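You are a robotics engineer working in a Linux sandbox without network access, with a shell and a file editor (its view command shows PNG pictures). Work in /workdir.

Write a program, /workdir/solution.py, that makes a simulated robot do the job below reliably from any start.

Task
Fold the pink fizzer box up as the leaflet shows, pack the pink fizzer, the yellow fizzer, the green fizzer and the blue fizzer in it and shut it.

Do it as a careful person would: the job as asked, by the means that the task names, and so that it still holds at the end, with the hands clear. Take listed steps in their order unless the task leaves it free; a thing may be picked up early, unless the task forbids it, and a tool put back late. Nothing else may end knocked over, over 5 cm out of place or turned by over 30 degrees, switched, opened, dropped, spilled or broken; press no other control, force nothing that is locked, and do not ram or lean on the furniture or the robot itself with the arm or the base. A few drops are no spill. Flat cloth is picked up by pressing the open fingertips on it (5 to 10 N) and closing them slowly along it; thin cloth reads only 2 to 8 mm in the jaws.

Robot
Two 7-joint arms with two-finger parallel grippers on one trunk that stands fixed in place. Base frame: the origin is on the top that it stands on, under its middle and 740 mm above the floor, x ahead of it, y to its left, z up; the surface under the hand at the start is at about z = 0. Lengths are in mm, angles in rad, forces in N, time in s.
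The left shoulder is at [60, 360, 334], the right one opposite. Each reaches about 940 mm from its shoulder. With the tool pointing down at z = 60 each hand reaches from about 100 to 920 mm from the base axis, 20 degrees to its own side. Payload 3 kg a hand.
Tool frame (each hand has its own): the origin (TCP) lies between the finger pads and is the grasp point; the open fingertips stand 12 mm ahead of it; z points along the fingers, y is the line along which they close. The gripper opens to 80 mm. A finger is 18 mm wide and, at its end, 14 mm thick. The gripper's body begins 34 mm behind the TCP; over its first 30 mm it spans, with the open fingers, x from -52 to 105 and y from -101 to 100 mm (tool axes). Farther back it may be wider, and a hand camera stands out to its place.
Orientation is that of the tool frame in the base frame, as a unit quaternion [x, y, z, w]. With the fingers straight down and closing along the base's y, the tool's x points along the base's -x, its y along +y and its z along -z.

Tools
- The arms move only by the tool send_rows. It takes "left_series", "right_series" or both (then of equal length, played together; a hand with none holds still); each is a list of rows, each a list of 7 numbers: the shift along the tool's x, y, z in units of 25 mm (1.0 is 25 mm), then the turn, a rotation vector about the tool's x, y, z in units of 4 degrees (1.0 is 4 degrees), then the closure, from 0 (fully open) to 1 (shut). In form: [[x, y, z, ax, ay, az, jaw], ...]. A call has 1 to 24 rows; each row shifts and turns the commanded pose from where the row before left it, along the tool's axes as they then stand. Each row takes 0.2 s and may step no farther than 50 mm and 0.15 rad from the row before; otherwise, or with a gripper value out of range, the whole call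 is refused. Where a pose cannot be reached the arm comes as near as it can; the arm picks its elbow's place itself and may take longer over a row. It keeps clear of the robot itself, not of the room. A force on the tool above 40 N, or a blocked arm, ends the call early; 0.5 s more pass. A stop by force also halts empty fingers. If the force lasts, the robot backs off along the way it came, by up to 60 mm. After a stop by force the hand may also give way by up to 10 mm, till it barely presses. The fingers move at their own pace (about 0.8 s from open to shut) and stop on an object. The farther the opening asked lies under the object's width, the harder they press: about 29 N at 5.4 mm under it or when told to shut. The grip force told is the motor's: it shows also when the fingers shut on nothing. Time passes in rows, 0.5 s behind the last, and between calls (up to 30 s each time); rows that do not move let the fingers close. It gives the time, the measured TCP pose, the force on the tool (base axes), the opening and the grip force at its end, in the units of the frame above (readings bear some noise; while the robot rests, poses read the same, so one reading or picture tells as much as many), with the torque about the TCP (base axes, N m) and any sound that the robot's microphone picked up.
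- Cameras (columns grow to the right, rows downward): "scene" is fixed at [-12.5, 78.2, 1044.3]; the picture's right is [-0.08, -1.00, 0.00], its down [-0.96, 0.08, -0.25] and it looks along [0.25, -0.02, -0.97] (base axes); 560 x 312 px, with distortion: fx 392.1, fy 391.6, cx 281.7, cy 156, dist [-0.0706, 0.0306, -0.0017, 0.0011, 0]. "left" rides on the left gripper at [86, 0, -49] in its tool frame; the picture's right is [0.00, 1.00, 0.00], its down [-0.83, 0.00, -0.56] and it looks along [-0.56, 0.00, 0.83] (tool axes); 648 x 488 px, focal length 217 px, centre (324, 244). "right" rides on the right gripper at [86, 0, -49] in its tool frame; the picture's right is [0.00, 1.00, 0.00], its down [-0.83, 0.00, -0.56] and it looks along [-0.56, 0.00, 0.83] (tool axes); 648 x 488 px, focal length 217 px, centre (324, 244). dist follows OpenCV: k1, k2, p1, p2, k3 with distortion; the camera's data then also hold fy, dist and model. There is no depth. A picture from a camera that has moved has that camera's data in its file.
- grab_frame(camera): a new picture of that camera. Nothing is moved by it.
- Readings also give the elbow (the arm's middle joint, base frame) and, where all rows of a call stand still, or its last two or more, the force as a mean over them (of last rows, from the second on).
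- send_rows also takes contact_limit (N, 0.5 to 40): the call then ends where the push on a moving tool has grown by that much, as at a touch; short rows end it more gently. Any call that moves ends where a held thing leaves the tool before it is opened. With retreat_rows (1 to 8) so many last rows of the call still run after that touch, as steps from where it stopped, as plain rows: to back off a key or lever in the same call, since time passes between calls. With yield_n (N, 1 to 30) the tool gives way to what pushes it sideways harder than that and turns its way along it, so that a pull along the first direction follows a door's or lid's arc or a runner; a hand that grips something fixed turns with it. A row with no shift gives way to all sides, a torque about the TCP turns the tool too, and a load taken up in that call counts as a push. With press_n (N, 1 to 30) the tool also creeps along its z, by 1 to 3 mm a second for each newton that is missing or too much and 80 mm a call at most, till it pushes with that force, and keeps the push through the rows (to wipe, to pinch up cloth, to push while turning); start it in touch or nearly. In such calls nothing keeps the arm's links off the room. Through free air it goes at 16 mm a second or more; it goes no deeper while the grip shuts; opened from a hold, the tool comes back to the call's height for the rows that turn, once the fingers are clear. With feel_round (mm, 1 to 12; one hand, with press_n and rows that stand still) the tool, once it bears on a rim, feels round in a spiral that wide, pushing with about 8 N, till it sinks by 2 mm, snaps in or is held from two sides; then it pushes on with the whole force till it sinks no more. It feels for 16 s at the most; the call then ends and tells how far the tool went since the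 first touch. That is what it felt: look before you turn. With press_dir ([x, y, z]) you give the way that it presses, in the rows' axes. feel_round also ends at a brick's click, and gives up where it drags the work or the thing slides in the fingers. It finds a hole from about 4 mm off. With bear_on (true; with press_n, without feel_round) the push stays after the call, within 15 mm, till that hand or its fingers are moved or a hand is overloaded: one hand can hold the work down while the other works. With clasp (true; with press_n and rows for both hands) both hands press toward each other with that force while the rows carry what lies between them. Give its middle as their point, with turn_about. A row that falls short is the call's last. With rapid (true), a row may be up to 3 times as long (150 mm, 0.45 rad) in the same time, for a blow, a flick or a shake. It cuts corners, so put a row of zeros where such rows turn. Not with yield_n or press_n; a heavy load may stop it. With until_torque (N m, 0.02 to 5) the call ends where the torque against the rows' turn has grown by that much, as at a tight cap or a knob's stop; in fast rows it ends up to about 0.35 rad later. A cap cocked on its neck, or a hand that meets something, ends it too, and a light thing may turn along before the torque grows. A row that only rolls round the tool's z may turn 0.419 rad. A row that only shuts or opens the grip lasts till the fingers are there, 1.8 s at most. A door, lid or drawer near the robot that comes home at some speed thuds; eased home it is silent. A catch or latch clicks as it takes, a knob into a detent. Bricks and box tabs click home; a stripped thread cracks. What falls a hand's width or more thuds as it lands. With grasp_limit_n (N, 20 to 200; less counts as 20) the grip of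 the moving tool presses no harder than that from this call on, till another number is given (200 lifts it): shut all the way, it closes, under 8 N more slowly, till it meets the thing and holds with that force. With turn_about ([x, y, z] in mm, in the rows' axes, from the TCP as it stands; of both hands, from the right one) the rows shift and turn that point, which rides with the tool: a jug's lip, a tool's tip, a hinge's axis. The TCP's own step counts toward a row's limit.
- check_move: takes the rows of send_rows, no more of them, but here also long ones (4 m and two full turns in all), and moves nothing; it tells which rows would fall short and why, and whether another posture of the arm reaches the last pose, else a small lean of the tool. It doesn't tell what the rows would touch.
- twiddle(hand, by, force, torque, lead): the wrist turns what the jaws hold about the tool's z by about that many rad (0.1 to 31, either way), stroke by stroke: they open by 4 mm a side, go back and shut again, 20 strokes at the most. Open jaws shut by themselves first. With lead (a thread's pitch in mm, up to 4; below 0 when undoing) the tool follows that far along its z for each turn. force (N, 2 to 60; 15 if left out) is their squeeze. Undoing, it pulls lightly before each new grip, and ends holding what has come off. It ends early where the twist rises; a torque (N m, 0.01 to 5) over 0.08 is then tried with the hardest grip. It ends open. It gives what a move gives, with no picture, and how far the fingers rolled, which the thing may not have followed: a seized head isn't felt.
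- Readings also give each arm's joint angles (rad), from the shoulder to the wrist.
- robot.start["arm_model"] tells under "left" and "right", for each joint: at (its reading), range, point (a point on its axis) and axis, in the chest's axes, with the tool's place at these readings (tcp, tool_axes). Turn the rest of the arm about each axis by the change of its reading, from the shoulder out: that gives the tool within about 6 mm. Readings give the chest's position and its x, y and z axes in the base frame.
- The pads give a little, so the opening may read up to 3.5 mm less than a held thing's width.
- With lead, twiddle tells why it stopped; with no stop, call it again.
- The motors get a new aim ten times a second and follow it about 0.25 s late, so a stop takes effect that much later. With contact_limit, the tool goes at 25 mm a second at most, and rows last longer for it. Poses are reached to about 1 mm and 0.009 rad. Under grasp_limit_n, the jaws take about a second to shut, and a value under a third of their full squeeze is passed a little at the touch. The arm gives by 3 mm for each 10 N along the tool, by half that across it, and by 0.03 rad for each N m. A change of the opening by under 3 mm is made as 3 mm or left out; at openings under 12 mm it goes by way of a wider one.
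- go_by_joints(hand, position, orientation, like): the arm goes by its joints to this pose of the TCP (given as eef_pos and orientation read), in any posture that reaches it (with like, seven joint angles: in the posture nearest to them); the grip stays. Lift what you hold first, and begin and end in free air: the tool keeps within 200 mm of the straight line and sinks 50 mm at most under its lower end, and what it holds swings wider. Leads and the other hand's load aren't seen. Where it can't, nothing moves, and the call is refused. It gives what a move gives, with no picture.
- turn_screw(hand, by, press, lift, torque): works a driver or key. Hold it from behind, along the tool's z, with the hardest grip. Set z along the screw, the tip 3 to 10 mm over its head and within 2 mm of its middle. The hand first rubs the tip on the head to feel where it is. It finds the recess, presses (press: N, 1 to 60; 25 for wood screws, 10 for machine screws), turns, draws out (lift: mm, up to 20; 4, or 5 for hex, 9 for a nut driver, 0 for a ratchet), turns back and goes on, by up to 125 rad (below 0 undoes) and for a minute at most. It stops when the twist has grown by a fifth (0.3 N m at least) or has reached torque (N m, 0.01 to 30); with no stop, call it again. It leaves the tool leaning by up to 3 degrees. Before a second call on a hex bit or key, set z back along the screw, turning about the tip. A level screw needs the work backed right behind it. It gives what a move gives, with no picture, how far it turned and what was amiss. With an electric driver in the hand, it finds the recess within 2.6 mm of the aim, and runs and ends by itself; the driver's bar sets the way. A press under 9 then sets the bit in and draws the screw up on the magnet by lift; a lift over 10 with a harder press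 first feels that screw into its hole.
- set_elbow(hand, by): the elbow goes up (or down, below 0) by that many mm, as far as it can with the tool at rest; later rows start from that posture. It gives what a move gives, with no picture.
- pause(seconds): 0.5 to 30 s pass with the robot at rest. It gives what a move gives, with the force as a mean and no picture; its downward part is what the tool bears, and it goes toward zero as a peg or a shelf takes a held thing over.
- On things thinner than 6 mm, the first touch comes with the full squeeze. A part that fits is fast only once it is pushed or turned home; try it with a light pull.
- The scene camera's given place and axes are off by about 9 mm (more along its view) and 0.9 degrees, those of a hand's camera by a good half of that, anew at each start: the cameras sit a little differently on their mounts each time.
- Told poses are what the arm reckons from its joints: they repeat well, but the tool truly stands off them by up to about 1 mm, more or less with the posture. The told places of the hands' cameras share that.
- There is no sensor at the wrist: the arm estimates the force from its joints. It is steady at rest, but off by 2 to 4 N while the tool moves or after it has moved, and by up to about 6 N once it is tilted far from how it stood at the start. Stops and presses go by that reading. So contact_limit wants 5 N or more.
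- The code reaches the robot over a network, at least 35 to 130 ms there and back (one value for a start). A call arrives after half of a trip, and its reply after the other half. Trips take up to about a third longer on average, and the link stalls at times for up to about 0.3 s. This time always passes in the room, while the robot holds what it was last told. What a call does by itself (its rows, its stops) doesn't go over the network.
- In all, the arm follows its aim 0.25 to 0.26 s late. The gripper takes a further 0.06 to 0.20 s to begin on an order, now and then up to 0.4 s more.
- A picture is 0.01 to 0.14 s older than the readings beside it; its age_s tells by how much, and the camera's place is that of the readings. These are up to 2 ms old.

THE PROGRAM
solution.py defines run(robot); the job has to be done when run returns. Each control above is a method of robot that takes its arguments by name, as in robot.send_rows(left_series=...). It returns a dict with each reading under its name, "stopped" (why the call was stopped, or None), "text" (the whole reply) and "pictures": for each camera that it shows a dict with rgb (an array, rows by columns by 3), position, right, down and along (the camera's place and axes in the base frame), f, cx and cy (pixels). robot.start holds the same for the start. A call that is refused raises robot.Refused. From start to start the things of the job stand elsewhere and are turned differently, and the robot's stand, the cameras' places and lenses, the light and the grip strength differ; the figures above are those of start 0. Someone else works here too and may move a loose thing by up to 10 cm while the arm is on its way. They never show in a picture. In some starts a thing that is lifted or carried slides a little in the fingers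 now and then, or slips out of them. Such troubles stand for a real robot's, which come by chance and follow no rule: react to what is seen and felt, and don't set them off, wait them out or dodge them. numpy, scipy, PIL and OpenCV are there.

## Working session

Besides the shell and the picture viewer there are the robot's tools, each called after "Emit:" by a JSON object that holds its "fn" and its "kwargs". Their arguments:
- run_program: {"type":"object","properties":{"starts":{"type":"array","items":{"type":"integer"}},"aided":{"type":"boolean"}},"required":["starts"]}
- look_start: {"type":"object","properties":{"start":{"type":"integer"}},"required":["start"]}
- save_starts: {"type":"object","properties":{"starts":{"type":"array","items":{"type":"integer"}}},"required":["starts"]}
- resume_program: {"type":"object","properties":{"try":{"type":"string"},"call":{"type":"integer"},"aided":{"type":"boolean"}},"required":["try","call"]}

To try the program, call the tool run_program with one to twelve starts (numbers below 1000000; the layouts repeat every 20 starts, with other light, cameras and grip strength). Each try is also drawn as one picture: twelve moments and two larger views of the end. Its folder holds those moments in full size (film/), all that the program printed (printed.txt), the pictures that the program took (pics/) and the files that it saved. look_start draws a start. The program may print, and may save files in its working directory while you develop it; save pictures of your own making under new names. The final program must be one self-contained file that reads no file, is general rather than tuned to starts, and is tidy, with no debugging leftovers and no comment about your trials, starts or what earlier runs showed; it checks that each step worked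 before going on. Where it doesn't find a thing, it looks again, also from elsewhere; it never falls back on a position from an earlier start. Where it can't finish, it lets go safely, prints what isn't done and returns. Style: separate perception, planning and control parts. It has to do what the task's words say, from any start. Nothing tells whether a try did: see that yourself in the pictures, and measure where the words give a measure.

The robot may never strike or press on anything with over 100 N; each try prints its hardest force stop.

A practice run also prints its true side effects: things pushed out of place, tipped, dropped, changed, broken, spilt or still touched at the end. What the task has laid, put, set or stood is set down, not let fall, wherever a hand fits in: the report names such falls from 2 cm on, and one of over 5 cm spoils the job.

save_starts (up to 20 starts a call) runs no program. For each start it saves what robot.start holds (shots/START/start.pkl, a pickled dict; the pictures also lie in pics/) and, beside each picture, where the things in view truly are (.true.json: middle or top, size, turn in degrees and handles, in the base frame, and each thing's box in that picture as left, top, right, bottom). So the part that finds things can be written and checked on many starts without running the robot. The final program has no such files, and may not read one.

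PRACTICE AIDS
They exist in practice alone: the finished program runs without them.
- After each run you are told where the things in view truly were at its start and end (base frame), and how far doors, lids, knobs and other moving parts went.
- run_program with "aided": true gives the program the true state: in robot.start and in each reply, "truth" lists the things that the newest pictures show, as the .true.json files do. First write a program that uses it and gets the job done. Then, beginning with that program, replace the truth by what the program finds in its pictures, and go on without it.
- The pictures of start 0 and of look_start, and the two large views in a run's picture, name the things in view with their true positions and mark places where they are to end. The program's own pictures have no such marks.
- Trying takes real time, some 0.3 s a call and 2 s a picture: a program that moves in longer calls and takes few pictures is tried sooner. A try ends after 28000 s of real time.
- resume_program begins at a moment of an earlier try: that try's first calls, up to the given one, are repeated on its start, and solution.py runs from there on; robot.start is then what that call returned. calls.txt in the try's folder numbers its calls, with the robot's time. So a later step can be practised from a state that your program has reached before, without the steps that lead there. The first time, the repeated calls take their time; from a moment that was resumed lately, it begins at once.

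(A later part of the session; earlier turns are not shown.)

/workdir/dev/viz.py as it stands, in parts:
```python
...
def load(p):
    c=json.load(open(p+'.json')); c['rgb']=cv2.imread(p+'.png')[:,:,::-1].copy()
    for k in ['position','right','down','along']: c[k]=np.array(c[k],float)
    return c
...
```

```bash
cd /workdir; ls; ls dev; cat dev/base1.py dev/kin.py dev/coll.py
```

```text
dev
pics
runs
shots
solution.py
start0
w
base0.py
base1.py
coll.py
e1.py
e2.py
e3.py
e4.py
e5.py
e6.py
e7.py
e8.py
e9.py
hv.py
kin.py
kin0.py
lay.py
lg
mk
mont.py
ops1.py
ops2.py
pre.py
t.py
viz.py
import numpy as np, cv2, pickle
from scipy.spatial.transform import Rotation as Rot
np.set_printoptions(precision=1,suppress=True,linewidth=200)
DOWN=np.diag([-1.,1,-1])
LOG=open('log.txt','w')
DATA=[]
def log(*a): print(*a,file=LOG,flush=True)
def rx(a): return Rot.from_rotvec([np.radians(a),0,0]).as_matrix()
def ry(a): return Rot.from_rotvec([0,np.radians(a),0]).as_matrix()
def rz(a): return Rot.from_rotvec([0,0,np.radians(a)]).as_matrix()
def cs(a): return np.cos(np.radians(a))
def sn(a): return np.sin(np.radians(a))
SH={'left side':'Ls','right side':'Rs','left front ear':'LFe','right front ear':'RFe','left back ear':'LBe','right back ear':'RBe','front wall':'fw','wall top':'wt','inner wall':'iw','back wall':'bw','lid':'lid','left lid wing':'Lw','right lid wing':'Rw','lid flap':'fl'}
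def ori(cam,pitch=0,roll=0):
    """camera toward azimuth cam; top leans toward the camera by pitch, toward tool +y by roll"""
    return rz(cam-180)@ry(-pitch)@rx(-roll)@DOWN
def at(p,R,pt=(0,0,12)): return np.array(p,float)-R@np.array(pt,float),R
class Bot:
    def __init__(s,robot):
        s.r=robot; s.last=robot.start
        s.jaw={h:1-min(80,round(s.last[h+'_width']))/80 for h in('left','right')}
        s.cmd={h:s.pose(h) for h in s.jaw}; s.c=np.zeros(3); s.B=np.eye(3); s.truth=robot.start.get('truth',[])
    def frame(s):
        t=[t for t in s.truth if t['name']=='pink fizzer box'][0]
        s.c=np.array([*t['centre'][:2],0.]); s.B=rz(t['yaw'])
    def world(s): s.c=np.zeros(3); s.B=np.eye(3)
    def pose(s,h):
        return np.array(s.last[h+'_eef_pos'],float),Rot.from_quat(s.last[h+'_orientation']).as_matrix()
    def local(s,h,pt=(0,0,12)):
        p,R=s.pose(h); return s.B.T@(p+R@pt-s.c)
    def aim(s,h):
        p,R=s.cmd[h]; return s.B.T@(p-s.c),s.B.T@R
    def rows(s,h,way,step=40,ang=0.13):
        p,R=s.cmd[h]; out=[]
        for w in way:
            q=s.c+s.B@np.array(w[0],float); Q=s.B@w[1]
            if len(w)>2: s.jaw[h]=1-w[2]/80
            rv=Rot.from_matrix(R.T@Q).as_rotvec()
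            n=int(max(1,np.ceil(np.linalg.norm(q-p)/step),np.ceil(np.linalg.norm(rv)/ang)))
            for i in range(n):
                out.append([float(x) for x in[*(R.T@(q-p)/n/25),*(np.degrees(rv)/n/4),s.jaw[h]]])
                R=R@Rot.from_rotvec(rv/n).as_matrix()
            p=q
        s.cmd[h]=(p,R)
        return out
    def go(s,h,way,step=40,ang=0.13,soft=False,other=None,**kw):
        rows={h:s.rows(h,way,step,ang)}; n=len(rows[h])
        if other is not None:
            g='left' if h=='right' else 'right'; p,R=s.aim(g)
            rows[g]=s.rows(g,[(p+np.array(other)*(i+1)/n,R) for i in range(n)])
        for i in range(0,n,24):
            s.last=s.r.send_rows(**{k+'_series':v[i:i+24] for k,v in rows.items()},**kw)
            s.truth=s.last.get('truth',s.truth)
            if i+24>=n and not s.last['stopped']: DATA.append((h,s.cmd[h],s.pose(h),*[np.array(s.last[h+k]) for k in('_joint angles','_ft_force','_wrist_torque')])); pickle.dump(DATA,open('data.pkl','wb'))
            for l in s.last['text'].split('\n'):
                if not l.startswith(('left_','right_','chest','time_s','left joints','right joints','stops so')): log('   !',l[:70])
            if s.last['stopped'] or 'out of reach' in s.last['text']:
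                for k in(s.cmd if s.last['stopped'] else rows): s.cmd[k]=s.pose(k)
                if 'contact_limit' not in kw and not soft: s.st('ABORT'); jq(s); s.look('scene'); s.look(h); raise SystemExit
                return False
        return True
    def F(s,h): return s.B.T@s.last[h+'_ft_force']
    def shift(s,h,d,**kw):
        p,R=s.aim(h); return s.go(h,[(p+d,R)],**kw)
    def grip(s,h,w): return s.go(h,[(*s.aim(h),w)])
    def look(s,c):
        r=s.r.grab_frame(camera=c); s.truth=r.get('truth',[]); return r['pictures'][c]
    def st(s,tag,h=None,pt=(0,0,12),both=False):
        o=[]
        for t in s.truth:
            if t['name']=='pink fizzer box': o.append('box%s/%g/%g'%(t['centre'],t['yaw'],t['tilt']))
            elif 'now' in t and abs(t['now'])>0.5: o.append('%s=%g'%(SH[t['name'][16:]],t['now']))
        hs=''.join(' %s%s F%s'%(k[0],s.local(k,pt if k==h or h is None else (0,0,12)),s.B.T@s.last[k+'_ft_force']) for k in([h] if h and not both else s.jaw))
        log(tag,hs,*sorted(o))
SHOULDER={'left':np.array([60,360,334.]),'right':np.array([60,-360,334.])}
SIGN={'left':np.array([-1,1,-1,1,-1,1,-1.]),'right':np.ones(7)}
LIM=np.array([[-2.862,2.862],[-1.728,1.728],[-2.862,2.862],[0.105,3.037],[-2.862,2.862],[-0.576,3.124],[-3.648,2.077]])
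def ik_all(h,p,R,n=120):
    sg=SIGN[h]; q7=np.linspace(*LIM[6],n)*sg[6]
    z=R[:,2]; u=np.outer(np.cos(q7),R[:,0])-np.outer(np.sin(q7),R[:,1]); a6=np.cross(z,u)
    W=p-207*z+88*u-SHOULDER[h]; L=np.linalg.norm(W,axis=1); d=W/L[:,None]
    e,f=np.hypot(82.5,316),np.hypot(82.5,384); al,be=np.arctan2(82.5,316),np.arctan2(82.5,384)
    out=[]
    with np.errstate(invalid='ignore'):
        q4=al+be+np.arccos((L*L-e*e-f*f)/(2*e*f))
        g=q4-np.arctan2(82.5+f*np.sin(q4-be),316+f*np.cos(q4-be))
        A,B=d@z,-(d*u).sum(1)
        for s6 in(1,-1):
            q6=np.arctan2(B,A)+s6*np.arccos(np.cos(g)/np.hypot(A,B)); q6=(q6+1.5)%(2*np.pi)-1.5
            a5=np.outer(np.cos(q6),z)-np.sin(q6)[:,None]*u
            a4=np.cross(d,a5)/np.sin(g)[:,None]
            a3=np.cos(q4)[:,None]*a5-np.sin(q4)[:,None]*np.cross(a4,a5)
            q5=np.arctan2((np.cross(a4,a6)*a5).sum(1),(a4*a6).sum(1))
            for s2 in(1,-1):
                q2=s2*np.arccos(a3[:,2]); q1=np.arctan2(s2*a3[:,1],s2*a3[:,0])
                a2=np.c_[-np.sin(q1),np.cos(q1),0*q1]
                q3=np.arctan2((np.cross(a2,a4)*a3).sum(1),(a2*a4).sum(1))
                out.append(np.c_[q1,q2,q3,q4,q5,q6,q7]*sg)
    Q=np.vstack(out); Q=Q[np.isfinite(Q).all(1)]
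    return Q[margin(Q)>0]
def margin(Q): return np.minimum(Q-LIM[:,0],LIM[:,1]-Q).min(-1)
PTS=np.array([[0,0,0],[0,0,0],[0,0,316],[82.5,0,316],[0,0,700],[0,0,700],[-88,0,807.]])
def frames(h,Q):
    Q=np.atleast_2d(Q)*SIGN[h]; n=len(Q); R=np.tile(np.eye(3),(n,1,1)); o=np.tile(SHOULDER[h],(n,1)); F=[]
    for i in range(7):
        if i: o=o+R@(PTS[i]-PTS[i-1])
        c,s=np.cos(Q[:,i]),np.sin(Q[:,i]); M=np.zeros((n,3,3))
        if i%2==0: M[:,0,0]=M[:,1,1]=c; M[:,1,0]=s; M[:,0,1]=-s; M[:,2,2]=1
        else: M[:,0,0]=M[:,2,2]=c; M[:,0,2]=s; M[:,2,0]=-s; M[:,1,1]=1
        R=R@M; F.append((o,R))
    F.append((o+100*R[:,:,2],R))
    return F
def _seg(i,a,b,r,n): return [(i,np.array(a)+(np.array(b)-np.array(a))*t,r) for t in np.linspace(0,1,n)]
SPH=(_seg(2,(0,0,-190),(0,0,-80),60,3)+_seg(3,(0,-55,0),(0,55,0),60,3)+_seg(4,(0,0,-300),(0,0,-220),60,3)
 +_seg(4,(0,40,-180),(0,40,-180),48,1)+_seg(4,(0,75,-130),(0,85,-60),34,3)+_seg(4,(0,50,0),(0,80,0),52,2)
 +_seg(5,(0,0,0),(-40,0,0),50,2)+_seg(5,(-88,0,-36),(-88,0,64),46,4))
HAND=(_seg(7,(0,-62,-122),(0,-62,-122),28,1)+_seg(7,(0,-72,-60),(0,72,-60),31,7)+_seg(7,(0,-78,-80),(0,78,-80),26,7)
 +_seg(7,(-38,0,-52),(-38,0,-72),22,2)+_seg(7,(93,0,-60),(93,0,-60),22,1)+_seg(7,(45,0,-82),(70,0,-72),10,3))
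def spheres(h,Q,S=None):
    S=S or SPH+HAND; F=frames(h,Q)
    return np.stack([F[i][0]+F[i][1]@(p*[1,SIGN[h][0],1]) for i,p,r in S],1),np.array([s[2] for s in S])
def gap(ql,qr):
    a,ra=spheres('left',ql); b,rb=spheres('right',qr)
    return (np.linalg.norm(a[:,None,:,None]-b[None,:,None],axis=-1)-ra[:,None]-rb).min((2,3))
def natural(h,p,R,q3=0):
    Q=ik_all(h,p,R,300); Q=Q[(abs(Q[:,4])<2.0)&(abs(Q[:,0]-.8)<1.6)]
    if not len(Q): return None
    return Q[np.argmin(abs(Q[:,2]-q3)+.3*abs(Q[:,4]))]
def closest(ql,qr):
    a,ra=spheres('left',ql); b,rb=spheres('right',qr); S=SPH+HAND
    D=np.linalg.norm(a[0][:,None]-b[0][None],axis=-1)-ra[:,None]-rb; i,j=np.unravel_index(D.argmin(),D.shape)
    return '%.0f L%d%s R%d%s'%(D.min(),S[i][0],S[i][1],S[j][0],S[j][1])
def jq(b):
    ql,qr=[np.array(b.last[h+'_joint angles']) for h in('left','right')]
    log('   q',*['%.2f'%x for x in ql],'|',*['%.2f'%x for x in qr],'gap',closest(ql,qr))
def cands(h,p,R,m=0.25):
    Q=ik_all(h,p,R,90); s=SIGN[h][0]
    if not len(Q): return Q
    e=frames(h,Q)[3][0]
    return Q[(abs(Q[:,4])<1.75)&(abs(Q[:,0]-.8)<1.7)&(abs(Q[:,2])<1.3)&(margin(Q)>m)&(e[:,2]>400)]
def best_pair(L,Rr):
    ql,qr=cands('left',*L),cands('right',*Rr)
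    if not len(ql) or not len(qr): return None
    G=gap(ql,qr); S=np.minimum(G,60)+sum(60*np.minimum(margin(q),.4).reshape(sh)-4*abs(q[:,4]).reshape(sh)-4*abs(q[:,2]).reshape(sh) for q,sh in[(ql,(-1,1)),(qr,(1,-1))])
    i,j=np.unravel_index(S.argmax(),S.shape)
    return ql[i],qr[j],G[i,j]
def tracks(h,poses):
    T=[cands(h,*poses[0])]
    for p,R in poses[1:]:
        Q=ik_all(h,p,R,200)
        if not len(Q) or not len(T[0]): return None
        T.append(Q[((T[-1][:,None]-Q[None])**2).sum(-1).argmin(1)])
    T=np.array(T); ok=(margin(T).min(0)>.08)&((abs(np.diff(T,axis=0)).max((0,2))<1.3) if len(T)>1 else True)
    return T[:,ok] if ok.any() else None
NA=len(SPH)
def gap2(ql,qr):
    a,ra=spheres('left',ql); b,rb=spheres('right',qr)
    A=a.reshape(-1,3);B=b.reshape(-1,3)
    D=np.sqrt(np.maximum((A*A).sum(1)[:,None]+(B*B).sum(1)-2*A@B.T,0)).reshape(len(a),len(ra),len(b),len(rb))-ra[:,None,None]-rb
    D[:,NA:,:,NA:]+=1000
    return D.min((1,3))
def best_tracks(PL,PR):
    tl,tr=tracks('left',PL),tracks('right',PR)
    if tl is None or tr is None: return None
    G=np.min([gap2(tl[min(k,len(tl)-1)],tr[min(k,len(tr)-1)]) for k in range(max(len(tl),len(tr)))],0)
    f=lambda t:80*np.minimum(margin(t).min(0),.4)-4*abs(t[...,4]).max(0)-4*abs(t[...,2]).max(0)
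    S=np.minimum(G,55)+f(tl)[:,None]+f(tr); i,j=np.unravel_index(S.argmax(),S.shape)
    return S.max(),dict(left=tl[0,i],right=tr[0,j]),G[i,j]
```

```bash
cd /workdir; cat dev/ops1.py dev/ops2.py; cat dev/mk dev/lg dev/mont.py dev/viz.py
```

```text
K=2.8
OTHER={'left':'right','right':'left'}
def ang(b,n): return [t for t in b.truth if SH.get(t['name'][16:])==n][0]['now']
def U(az): return np.array([cs(az),sn(az),0.])
Z=np.array([0,0,1.])
def W(b,pose): return b.c+b.B@pose[0],b.B@pose[1]
def up(b,h,z=110):
    p,R=b.aim(h)
    if p[2]<z-1: b.go(h,[(np.array([p[0],p[1],z]),R)])
def joint_to(b,h,p,R,q):
    Q=ik_all(h,p,R,300); q=Q[np.argmin(((Q-q)**2).sum(1))]
    b.last=b.r.go_by_joints(hand=h,position=[float(x) for x in p],orientation=[float(x) for x in Rot.from_matrix(R).as_quat()],like=[float(x) for x in q])
    b.truth=b.last.get('truth',b.truth); b.cmd[h]=(p,R)
    e=abs(q-b.last[h+'_joint angles']).max()
    if e>.1 or b.last['stopped']: log('  joint_to off',e,b.last['stopped'])
def park(b,h,z=130):
    s=1 if h=='left' else -1; p=np.array([330,s*330,300.])
    if np.linalg.norm(b.cmd[h][0]-p)<5: return
    up(b,h,z); joint_to(b,h,p,ori(90*s),natural(h,p,ori(90*s)))
def pick(b,H,Wk,only=None):
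    best=None
    for ih,hp in enumerate(H):
      for iw,wp in enumerate(Wk):
        for w in([only] if only else OTHER):
            a,c=[W(b,hp)],[W(b,x) for x in wp]
            r=best_tracks(*((a,c) if w=='right' else(c,a)))
            if r and(best is None or r[0]>best[0]): best=(r[0],w,ih,iw,r[1],r[2])
    log('pick',best[1:4],'gap %.0f'%best[5])
    return best[1:5]
def over(b,h,pose,q,w,z=110):
    joint_to(b,h,*W(b,(np.array([*pose[0][:2],z]),pose[1])),q); b.jaw[h]=1-w/80
def hpose(xy,cam,pitch=10,top=3): return at([*xy,top+.35+5.5*abs(sn(pitch))],ori(cam,pitch))
def press(b,h,pose,P=25):
    p,R=pose; b.go(h,[(p+4*Z,R)],step=25); b.go(h,[(p-Z*P/K,R)],step=1.5)
def epose(o,az,side,w,roll,x,z):
    return at(np.array([*o,0.])+U(az)*x+z*Z,ori(az+90*side,0,side*roll),(0,side*w/2,12))
def setup(b,H,paths,w,P=22,hw=80,only=None):
    for h in OTHER: park(b,h)
    b.frame()
    h,ih,i,q=pick(b,H,paths,only); g=OTHER[h]
    over(b,g,H[ih],q[g],hw); press(b,g,H[ih],P)
    over(b,h,paths[i][0],q[h],w,max(90,paths[i][0][0][2])); jq(b)
    return h,i
def arcs(o,az,L,w,angles,roll=4):
    return [[epose(o,az,s,w,roll,L+30,70)]+[epose(o,az,s,w,roll,(L-8)*cs(a),(L-8)*sn(a)) for a in angles] for s in(1,-1)]
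def repress(b,g,P,lat=np.zeros(3)):
    for i in range(3):
        d=(b.F(g)-lat-Z*P)/K
        if np.linalg.norm(d)<2: break
        b.shift(g,d,step=1.5,soft=True)
def crack(b,h,side,o,az,L,N=19,top=34,P=21,Fz=8,w=80,step=1.5):
    u=U(az); A=(0,side*w/2,12); roll=np.degrees(3.3/(w+14)); E=lambda x,z:epose(o,az,side,w,roll,x,z); g=OTHER[h]
    for attempt in range(5):
        b.go(h,[(b.aim(h)[0]+u*12+Z*3,b.aim(h)[1])]*(attempt>0)+[E(L+8,12),E(L+4,5)],step=15); repress(b,g,P)
        if not b.go(h,[E(L+2.5,-1)],step=1.5,soft=True): continue
        z0=b.local(h,A)[2]-Fz/K; x=L-3
        if not b.go(h,[E(x,z0)],step=1.5,soft=True): continue
        for n in [N*.7,N]:
            x-=(n-b.F(h)@u)/2.4; d=(b.F(g)+u*n*.6-Z*P)/K; z0-=(Fz-b.F(h)[2])/K*(n<N)
            if not b.go(h,[E(x,z0)]*2,step=1.2,other=d,soft=True): break
        else:
            b.st('push',h,A,1); z0+=Fz/K
            d=(b.local(h,A)-[*o,0])@u-L; r=x-d
            ok=b.go(h,[E(d+L*cs(t)-(L-r),z0+L*sn(t)) for t in np.linspace(0,top,int(top*L/57.3/step)+1)],soft=True); b.st('top',h,A,1)
            if ok and b.F(h)@u>3: break
    b.shift(h,u*20,step=5); b.st('released',h,A); repress(b,g,16)
    return d
def fold(b,h,side,o,az,L,a0,a1,w=40,pre=2,marks=(45,90,120,135)):
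    u=U(az); A=(0,side*w/2,12); E=lambda x,z,r:epose(o,az,side,w,r,x,z)
    def P(a):
        roll=np.interp(a,[a0,a0+25,80,112],[8,20,20,10]); d=np.interp(a,[a0,a0+25],[min(8,L*sn(a0)-3),8])
        if a+roll<90:
            x,z=L*cs(a)+1.5*sn(a)-d*sn(roll),1.5+L*sn(a)-1.5*cs(a)-d*cs(roll)
        else: x,z=(L-d)*cs(a)+1.5*sn(a),1.5+(L-d)*sn(a)-1.5*cs(a)
        return E(x-pre*(a<90),z,roll)
    p,R=P(a0); b.go(h,[(p+u*10+4*Z,R)],step=25); b.go(h,[(p+u*8,R),(p,R)],step=3); t0=a0
    for a in [x for x in marks if a0<x<a1]+[a1]:
        n=int((a-t0)*L/57.3/4)+1
        b.go(h,[P(t) for t in np.linspace(t0,a,n+1)[1:]]); b.st('a%g'%a,h,A); t0=a
    return P
def overview(b):
    park(b,'left')
    b.world(); b.go('right',[(np.array([330,-230,330.]),ori(-90))]); b.go('right',[(np.array([320,-40,330.]),ori(-90,-34))])
    b.look('right'); b.frame(); log(len(b.truth),[t['name'][16:] for t in b.truth])
class Stop(Exception): pass
def V(o): return np.array([*o,0.])
def gst(b,h,tag,side=1):
    w=b.last[h+'_width']; b.st('%s w%.1f g%.1f'%(tag,w,b.last[h+'_gripper_force']),h,(0,side*w/2,12))
def hover(b,h,pose,w,z=110):
    up(b,h,z); b.go(h,[(np.array([*pose[0][:2],z]),pose[1],w)])
def stand(b,h,pose,P):
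    p,R=pose; b.go(h,[(p+12*Z,R)],step=20); b.go(h,[(p-Z*P/K,R)],step=3,soft=True)
def crack2(b,h,side,o,az,L,N=27,top=48,Fz=5,w=80,step=1.2,follow=0,tries=4):
    u=U(az); A=(0,side*w/2,12); roll=np.degrees(3.3/(w+14)); E=lambda x,z,t=0:epose(o,az,side,w,roll-follow*t,x,z); d=0
    for attempt in range(tries):
        b.go(h,[(b.aim(h)[0]+u*12+Z*3,b.aim(h)[1])]*(attempt>0)+[E(L+d+10,12),E(L+d+5,4)],step=15)
        if not b.go(h,[E(L+d+4,-1.5)],step=2,soft=True): continue
        z0=b.local(h,A)[2]-Fz/K; x=L+d-7
        if not b.go(h,[E(x,z0)],step=2,soft=True): continue
        b.st('touch',h,A,1)
        for i in range(5):
            x-=(N-b.F(h)@u)/2; z0-=(Fz-b.F(h)[2])/K*.7
            if not b.go(h,[E(x,z0)],step=1.5,soft=True) or b.F(h)@u>N-3: break
        if b.last['stopped']: continue
        b.st('push',h,A,1); z0+=Fz/K
        d=(b.local(h,A)-V(o))@u-L; r=x-d
        ok=b.go(h,[E(d+L*cs(t)-(L-r),z0+L*sn(t),t) for t in np.linspace(-1,top,int(top*L/57.3/step)+1)],soft=True); b.st('top',h,A,1)
        if ok and b.F(h)@u>3: break
    b.go(h,[E(L+d+3,L*sn(top)*.4),E(L+d+12,L*sn(top)*.4)],step=5); b.st('released',h,A)
def sweep(o,az,L,cam,inset=9,lean=20):
    """cross-wise push: pose for panel angle a"""
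    u=U(az); s=1 if cam=='out' else -1
    def P(a):
        ln=np.interp(a,[10,35,110,147],[8,lean,lean,5]); R=ori(az+90-90*s,ln*s); d=min(inset,max(0,L*sn(a)-6))
        if a+ln<90: x,z=L*cs(a)+1.5*sn(a)-d*sn(ln),1.5+L*sn(a)-1.5*cs(a)-d*cs(ln)
        else: x,z=(L-d)*cs(a)+1.5*sn(a),1.5+(L-d)*sn(a)-1.5*cs(a)
        return at(V(o)+u*x+Z*max(z,6.5),R,(-9*s,0,9.5))
    return P
def push(b,h,P,az,a0,a1,L=43.5,marks=(45,90,120,135),pre=4):
    u=U(az); p,R=P(a0); b.go(h,[(p+u*10+14*Z,R)],step=20); b.go(h,[(p+u*8,R),(p-u*pre,R)],step=4); t0=a0
    for a in [x for x in marks if a0<x<a1]+[a1]:
        n=int((a-t0)*L/57.3/4)+1
        b.go(h,[(P(t)[0]-u*np.interp(t,[30,60],[pre,1]),P(t)[1]) for t in np.linspace(t0,a,n+1)[1:]],soft=True); b.st('a%g'%a,h,both=1); t0=a
    b.go(h,[P(t) for t in np.linspace(a1,.7*(a1-18)-8,8)]); b.shift(h,Z*30+u*8); b.st('free',h)
def jhover(b,h,pose,w,z=110):
    up(b,h,z); p,R=W(b,(np.array([*pose[0][:2],z]),pose[1])); joint_to(b,h,p,R,natural(h,p,R)); b.jaw[h]=1-w/80
def ear(b,h,sx,sy,cam,lean=10,top=132,side=76,r=38,z=20):
    """closed fingertips sweep an ear inward"""
    R=ori(cam,lean); pts=np.array([R@[x,y,-8] for x in(-9,9) for y in(-17,17)]); way=[]
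    for a in np.arange(-15,top+1,7.):
        o=np.array([sx*(81.5+38*cs(side+np.interp(a,[0,20,60,135],[0,6,4,-5]))),sy*70.7,0]); e=np.array([-sx*sn(a),sy*cs(a),0]); n=np.array([sx*cs(a),sy*sn(a),0])
        way.append((o+e*r+n*(1.5-(pts@n).min())+Z*(z+12),R,0))
    b.go(h,[(way[0][0]+Z*45,R,0)],step=25); b.go(h,way[:1],step=15); b.go(h,way[1:],soft=True); b.st('ear',h)
    b.go(h,way[-1:-12:-2]+[(way[-11][0]+Z*45,R)],step=15); b.st('  free',h)
def fresh(b,*names):
    for c in('scene','right','left'):
        b.look(c); got=[SH.get(t['name'][16:],t['name']) for t in b.truth]
        if all(n in got for n in names+('pink fizzer box',)): break
    b.frame()
def front(b,h,g,side,x=-20):
    o=(x,-74); az=-90; u=U(az)
    def P(y,z,roll,w,back=14): return (*at((x,y,z),ori(az+90*side,0,side*roll),(0,-side*(w/2+back),12)),w)
    a0=ang(b,'fw'); way=[]
    for a in np.arange(a0-3,100,3.):
        r=np.interp(a,[a0,60],[20,24]); w=np.interp(a,[45,85],[0,45]); d=min(10,92*sn(a)-13)
        way.append(P(-74-92*cs(a)-1.5,1.5+92*sn(a)-d,r,w))
    p,R,w=way[0]; b.go(h,[(p+u*15+Z*45,R,0)],step=25); b.go(h,[(p+u*15+Z*12,R,0)],step=15); b.go(h,[(p+u*12,R),(p,R)],step=4)
    n=len(way)//3
    for part in(way[:n],way[n:2*n],way[2*n:]): b.go(h,part,soft=True); b.st('raise',h,both=1)
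    for part in([20,25,30,35,40,45,50],[55,60,65,70]):
        b.go(h,[P(-74+40*sn(t)-1.5*cs(t)-2,44.5+40*cs(t)+1.5*sn(t),24,45) for t in part],soft=True); b.st('over%d'%part[-1],h,both=1)
    b.go(h,[P(-46,z,24,45,0) for z in(52,49,46)],step=3,soft=True); b.st('flat',h,both=1); jq(b)
def tuck(b,h,side,x=-20):
    az=-90
    def P(y,z,roll,w,back=14): return (*at((x,y,z),ori(az+90*side,0,side*roll),(0,-side*(w/2+back),12)),w)
    for part in([0,10,20],[30,40],[50,60],[70,80],[90]):
        way=[]
        for f in part:
            y,z=-67+24*cs(f)+1.5*sn(f),44.5-24*sn(f)+1.5*cs(f); r=np.interp(f,[0,60],[22,0]); way.append(P(y,z,r,(y+76)/cs(r),0))
        b.go(h,way,step=2.5,ang=.04,soft=True); gst(b,h,'tuck%d'%f,side)
    b.grip(h,0); gst(b,h,'shut',side)
cat dev/base1.py dev/kin.py dev/coll.py dev/ops1.py dev/ops2.py dev/$1.py > solution.py
cut -c1-220 $(ls -d runs/* | tail -1)/log.txt
import sys,cv2,numpy as np,glob,os
def mont(files,cols=3,w=560,out='w/a.png',flip=True):
    ims=[]
    for f in files:
        m=cv2.imread(f)
        if flip and ('left' in os.path.basename(f) or 'right' in os.path.basename(f)): m=m[::-1,::-1].copy()
        m=cv2.resize(m,(w,int(m.shape[0]*w/m.shape[1])),interpolation=cv2.INTER_AREA if w<m.shape[1] else cv2.INTER_CUBIC)
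        cv2.putText(m,os.path.basename(f)[:-4],(4,16),0,0.5,(0,255,255),1); ims.append(m)
    rows=[]
    for i in range(0,len(ims),cols):
        r=ims[i:i+cols]; h=max(m.shape[0] for m in r)
        r=[np.pad(m,((0,h-m.shape[0]),(0,0),(0,0))) for m in r]+[np.zeros((h,w,3),np.uint8)]*(cols-len(r))
        rows.append(np.hstack(r))
    cv2.imwrite(out,np.vstack(rows))
if __name__=='__main__':
    mont(sys.argv[3:],int(sys.argv[1]),int(sys.argv[2]))
import cv2,numpy as np,json
def load(p):
    c=json.load(open(p+'.json')); c['rgb']=cv2.imread(p+'.png')[:,:,::-1].copy()
    for k in ['position','right','down','along']: c[k]=np.array(c[k],float)
    return c
def proj(c,P):
    d=np.asarray(P,float)-c['position']; z=d@c['along']; x=d@c['right']/z; y=d@c['down']/z
    if 'dist' in c:
        k1,k2,p1,p2,k3=c['dist']; r=x*x+y*y; g=1+k1*r+k2*r*r+k3*r**3
        x,y=x*g+2*p1*x*y+p2*(r+2*x*x),y*g+p1*(r+2*y*y)+2*p2*x*y
    return np.stack([c['cx']+c['f']*x,c['cy']+c.get('fy',c['f'])*y],-1)
def ortho(c,ctr,yaw,xr,yr,s,z=3):
    xs=np.arange(xr[0],xr[1],1/s); ys=np.arange(yr[1],yr[0],-1/s)
    X,Y=np.meshgrid(xs,ys); a=np.radians(yaw)
    P=np.stack([ctr[0]+np.cos(a)*X-np.sin(a)*Y,ctr[1]+np.sin(a)*X+np.cos(a)*Y,X*0+z],-1)
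    uv=proj(c,P).astype(np.float32)-.5
    return cv2.remap(c['rgb'],uv[...,0],uv[...,1],cv2.INTER_CUBIC)[:,:,::-1].copy()
```

View /workdir/start0/pics/000_scene.png

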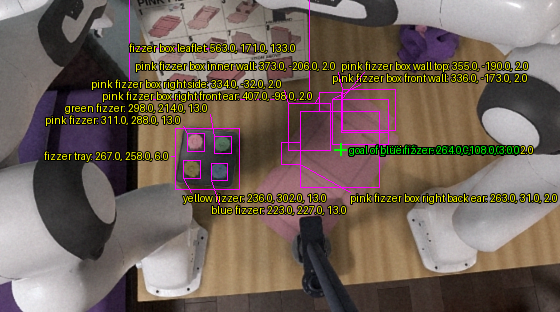

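```bash
cd /workdir; ls w | head -50; ls runs | tail -5; ls shots/0 shots/0/pics; python3 -c "
import json
t=json.load(open('shots/13/pics/000_right.true.json'))
for x in (t if isinstance(t,list) else t['things']): print(str(x)[:420])
"; cat dev/e9.py
```

```text
a.png
b.png
042_start13
043_start13
044_start13
045_start13
046_start13
shots/0:
pics
start.pkl

shots/0/pics:
000_left.json
000_left.png
000_left.true.json
000_right.json
000_right.png
000_right.true.json
000_scene.json
000_scene.png
000_scene.true.json
{'name': 'pink fizzer box', 'centre': [327.0, -59.0, 2.0], 'size': [163.0, 148.0, 3.0], 'yaw': 171.0, 'tilt': 0, 'foot_top_z': [0.0, 3.0], 'box': [92, 0, 253, 47]}
{'name': 'pink fizzer', 'centre': [332.0, 333.0, 13.0], 'size': [44.0, 44.0, 17.0], 'yaw': 94.0, 'tilt': 0, 'foot_top_z': [4.0, 21.0]}
{'name': 'pink fizzer box inside', 'top': [327.0, -61.0, 3.0], 'size': [136.0, 111.0], 'yaw': 171.0}
{'name': 'yellow fizzer', 'centre': [327.0, 409.0, 13.0], 'size': [44.0, 44.0, 17.0], 'yaw': 94.0, 'tilt': 0, 'foot_top_z': [4.0, 21.0]}
{'name': 'green fizzer', 'centre': [256.0, 328.0, 13.0], 'size': [44.0, 44.0, 17.0], 'yaw': 94.0, 'tilt': 0, 'foot_top_z': [4.0, 21.0]}
{'name': 'blue fizzer', 'centre': [251.0, 404.0, 13.0], 'size': [44.0, 44.0, 17.0], 'yaw': 94.0, 'tilt': 0, 'foot_top_z': [4.0, 21.0]}
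{'name': 'fizzer box leaflet', 'centre': [599.0, 249.0, 133.0], 'size': [420.0, 193.0, 265.0], 'yaw': -88.0, 'tilt': 0, 'foot_top_z': [0.0, 265.0], 'box': [270, 134, 648, 432]}
{'name': 'pink fizzer box left front ear', 'centre': [443.0, 22.0, 2.0], 'handles': [[438.0, 44.0, 2.0]], 'moves': 'turns', 'axis': [0.99, -0.15, 0.0], 'pivot': [440.0, -5.0, 2.0], 'now': -0.0, 'shut_open': [90.0, 0.0], 'box': [249, 49, 304, 99]}
{'name': 'pink fizzer box left side', 'centre': [429.0, -75.0, 2.0], 'moves': 'turns', 'axis': [-0.15, -0.99, 0.0], 'pivot': [407.0, -72.0, 2.0], 'now': 0.0, 'shut_open': [90.0, 0.0], 'box': [100, 14, 252, 96]}
{'name': 'pink fizzer box inner wall', 'centre': [349.0, 84.0, 2.0], 'handles': [[351.0, 97.0, 2.0]], 'moves': 'turns', 'axis': [0.99, -0.15, 0.0], 'pivot': [345.0, 63.0, 2.0], 'now': 0.0, 'shut_open': [90.0, 0.0], 'box': [301, 0, 353, 57]}
{'name': 'pink fizzer box wall top', 'centre': [345.0, 60.0, 2.0], 'moves': 'turns', 'axis': [0.99, -0.15, 0.0], 'pivot': [344.0, 56.0, 2.0], 'now': -0.0, 'shut_open': [90.0, 0.0], 'box': [295, 0, 305, 53]}
{'name': 'pink fizzer box front wall', 'centre': [341.0, 35.0, 2.0], 'moves': 'turns', 'axis': [0.99, -0.15, 0.0], 'pivot': [338.0, 14.0, 2.0], 'now': -0.0, 'shut_open': [90.0, 0.0], 'box': [251, 0, 298, 57]}
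{'name': 'fizzer tray', 'centre': [292.0, 368.0, 6.0], 'size': [160.0, 160.0, 11.0], 'yaw': 94.0, 'tilt': 0, 'foot_top_z': [0.0, 11.0]}
{'name': 'pink fizzer box left back ear', 'centre': [414.0, -169.0, 2.0], 'handles': [[403.0, -186.0, 2.0]], 'moves': 'turns', 'axis': [-0.99, 0.15, 0.0], 'pivot': [419.0, -145.0, 2.0], 'now': 0.0, 'shut_open': [90.0, 0.0], 'box': [45, 7, 116, 68]}
{'name': 'pink fizzer box right front ear', 'centre': [240.0, 53.0, 2.0], 'handles': [[247.0, 73.0, 2.0]], 'moves': 'turns', 'axis': [0.99, -0.15, 0.0], 'pivot': [235.0, 26.0, 2.0], 'now': -0.0, 'shut_open': [90.0, 0.0]}
{'name': 'pink fizzer box back wall', 'centre': [312.0, -154.0, 2.0], 'moves': 'turns', 'axis': [-0.99, 0.15, 0.0], 'pivot': [316.0, -133.0, 2.0], 'now': -0.0, 'shut_open': [90.0, 0.0], 'box': [46, 0, 96, 14]}
def trial(b,h,side,o,az,n,L=43.5,P=22,w=62,dr=1.,pitch=0,yaw=0,N=13,rows=8,ratchet=0,tag=''):
    d=w+14-L-3.5; r0=-np.degrees(3/(w+14))+dr; off=np.zeros(3); out=[n,tag,'%.1f'%ang(b,n)]; top=np.degrees(11.5/(w+14))
    def C(r,w,wc=None):
        R=ori(az+90*side+yaw,pitch,-side*r); ex=(w0+14)*(1-cs(yaw))+9*sn(yaw)
        return (*at(np.array([*o,0.])-U(az)*(d-ex)+(3+14*max(0,-sn(r))+5.5*sn(abs(pitch)))*Z+off,R,(0,-side*(w/2+14),12)),w if wc is None else wc)
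    def go(tag,way,**k):
        if not b.go(h,way,soft=True,**k): out.append('STOP '+tag); raise Stop
    g=lambda:b.last[h+'_gripper_force']; w0=d+L-14
    try:
        off=Z*3; go('a',[C(r0,w)],step=20); off=-Z*P/K; go('plant',[C(r0,w)],step=2.5)
        off=off+.7*(b.F(h)-Z*P)/K
        w=w0-1
        for i in range(3):
            go('sq',[C(r0,w0,w)])
            if g()>N: break
            w-=max(3.1,(N+3-g())/3.2)
        if ratchet:
            go('r1',[C(r0+x,w0,w) for x in(1,2)]+[C(r0+2,w0+2)]*3+[C(r0,w0+2)]); out.append('R%.1f'%ang(b,n)); go('sq',[C(r0,w0,w)])
        wa=b.last[h+'_width']; out.append('g%.0f Fz%.0f z%.1f'%(g(),b.F(h)[2],b.local(h,(0,side*wa/2,12))[2]))
        go('roll',[C(r,wa,w) for r in np.linspace(r0,top,rows+1)[1:]]); out.append('[%.1f g%.0f z%.1f]'%(ang(b,n),g(),b.local(h,(0,side*wa/2,12))[2]))
        if g()>2:
            go('hold',[C(top,wa,w)]*5); out.append('[%.1f g%.0f]'%(ang(b,n),g()))
            go('down',[C(r,wa,w) for r in np.linspace(top,r0,4)[1:]]+[C(r0,wa+1)])
    except Stop: pass
    b.shift(h,Z*14,step=6,soft=True); b.frame(); log(*out)
def run(robot):
    b=Bot(robot); h='right'; b.look(h); b.frame()
    for o,az,side,n in[((81.5,0),0,1,'Rs'),((-81.5,0),180,-1,'Ls'),((81.5,0),0,1,'Rs')]:
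      up(b,h,60); b.go(h,[cpose(o,az,side,30,0,62,60)])
      for k in[dict(w=40),dict(w=50),dict(w=62),dict(w=80),dict(yaw=15),dict(rows=2),dict(ratchet=1),dict(dr=.4),dict(pitch=8)]:
        trial(b,h,side,o,az,n,**k,tag=str(k))
```

```bash
cd /workdir; python3 - <<'E'
import cv2,numpy as np,glob
m=cv2.imread('shots/13/pics/000_right.png')[::-1,::-1]
l=cv2.imread('shots/13/pics/000_left.png')[::-1,::-1]
cv2.imwrite('w/a.png',np.hstack([l,m]))
E
ls runs/*/pics | head -60; cat runs/046_start13/printed.txt | head; ls runs/046_start13; ls pics
```

```text
runs/002_start0/pics:
000_left.json
000_left.png
000_right.json
000_right.png
000_scene.json
000_scene.png
003_right.json
003_right.png
005_right.json
005_right.png
008_right.json
008_right.png
010_right.json
010_right.png
012_right.json
012_right.png
017_left.json
017_left.png
019_left.json
019_left.png
021_right.json
021_right.png
024_right.json
024_right.png
026_right.json
026_right.png
027_scene.json
027_scene.png

runs/003_start13/pics:
000_left.json
000_left.png
000_right.json
000_right.png
000_scene.json
000_scene.png
004_left.json
004_left.png
006_left.json
006_left.png
009_left.json
009_left.png
018_scene.json
018_scene.png
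019_left.json
019_left.png

runs/004_start0/pics:
000_left.json
000_left.png
000_right.json
000_right.png
000_scene.json
000_scene.png
005_left.json
005_left.png
008_left.json
008_left.png
010_left.json
calls.txt
data.pkl
film
film.png
log.txt
pics
printed.txt
solution.py
```

View /workdir/w/a.png

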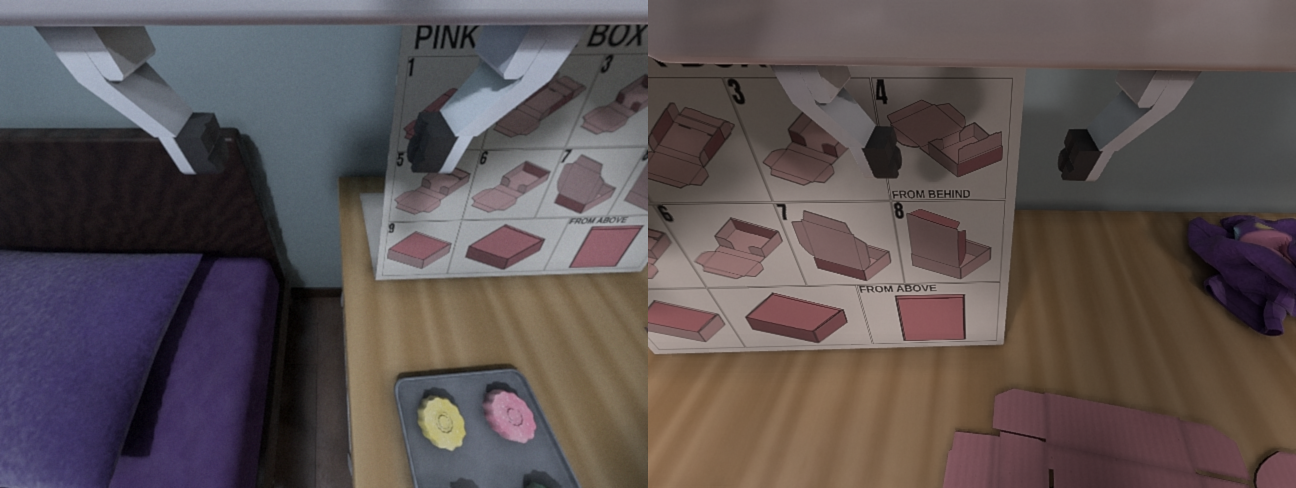

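```bash
cd /workdir; ls runs/044_start13/film; python3 - <<'E'
import cv2,numpy as np,glob
f=sorted(glob.glob('runs/044_start13/film/*'))
for x in f: print(x,cv2.imread(x).shape)
m=cv2.imread('runs/044_start13/film.png'); print(m.shape)
cv2.imwrite('w/a.png',m)
E
cat dev/lay.py
```

```text
00_36s.png
01_42s.png
02_42s.png
03_48s.png
04_48s.png
05_54s.png
06_54s.png
07_60s.png
08_60s.png
09_69s.png
10_69s.png
11_69s.png
runs/044_start13/film/00_36s.png (400, 640, 3)
runs/044_start13/film/01_42s.png (400, 640, 3)
runs/044_start13/film/02_42s.png (400, 640, 3)
runs/044_start13/film/03_48s.png (400, 640, 3)
runs/044_start13/film/04_48s.png (400, 640, 3)
runs/044_start13/film/05_54s.png (400, 640, 3)
runs/044_start13/film/06_54s.png (400, 640, 3)
runs/044_start13/film/07_60s.png (400, 640, 3)
runs/044_start13/film/08_60s.png (400, 640, 3)
runs/044_start13/film/09_69s.png (400, 640, 3)
runs/044_start13/film/10_69s.png (400, 640, 3)
runs/044_start13/film/11_69s.png (400, 640, 3)
(1000, 1280, 3)
import json,glob,numpy as np
def layout(s):
    T={}
    for f in glob.glob('shots/%d/pics/*.true.json'%s):
        for t in json.load(open(f))['things']: T[t['name']]=t
    return T
if __name__=='__main__':
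    import cv2
    half=[(0,-167),(78,-167),(78,-128),(114,-128),(123,-109),(125,-71),(125,71),(123,102),(114,121),(80,122),(112,162),(112,235),(100,249),(77,255),(71,255),(60,290),(0,290)]
    OUT=np.array(half+[(-x,y) for x,y in half[::-1]],float)
    ims=[]
    for s in range(20):
        T=layout(s); m=np.full((230,330,3),255,np.uint8)
        px=lambda P:np.int32(np.c_[175-P[:,1]*.28,205-P[:,0]*.28])
        def rot(a): a=np.radians(a); return np.array([[np.cos(a),-np.sin(a)],[np.sin(a),np.cos(a)]])
        o=[]
        for n,t in T.items():
            if 'size' in t and 'centre' in t:
                P=np.array([[1,1],[1,-1],[-1,-1],[-1,1]])*np.array(t['size'][:2])/2
                if n=='pink fizzer box': cv2.fillPoly(m,[px(OUT@rot(t['yaw']).T+t['centre'][:2])],(200,170,255))
                cv2.polylines(m,[px(P@rot(t['yaw']).T+t['centre'][:2])],True,(0,0,0))
                if not n.endswith('fizzer'): o.append('%s %s %d'%(n[-7:],[int(x) for x in t['centre'][:2]],t['yaw']))
        for c,r in [((45,360),100),((45,-360),100),((0,0),48)]: cv2.circle(m,tuple(int(v) for v in px(np.array([c],float))[0]),int(r*.28),(255,0,0))
        cv2.putText(m,str(s),(4,16),0,.5,(0,0,255)); m[0]=m[:,0]=128; ims.append(m); print(s,*sorted(o),sep=' | ')
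    cv2.imwrite('w/a.png',np.vstack([np.hstack(ims[i:i+4]) for i in range(0,20,4)]))
```

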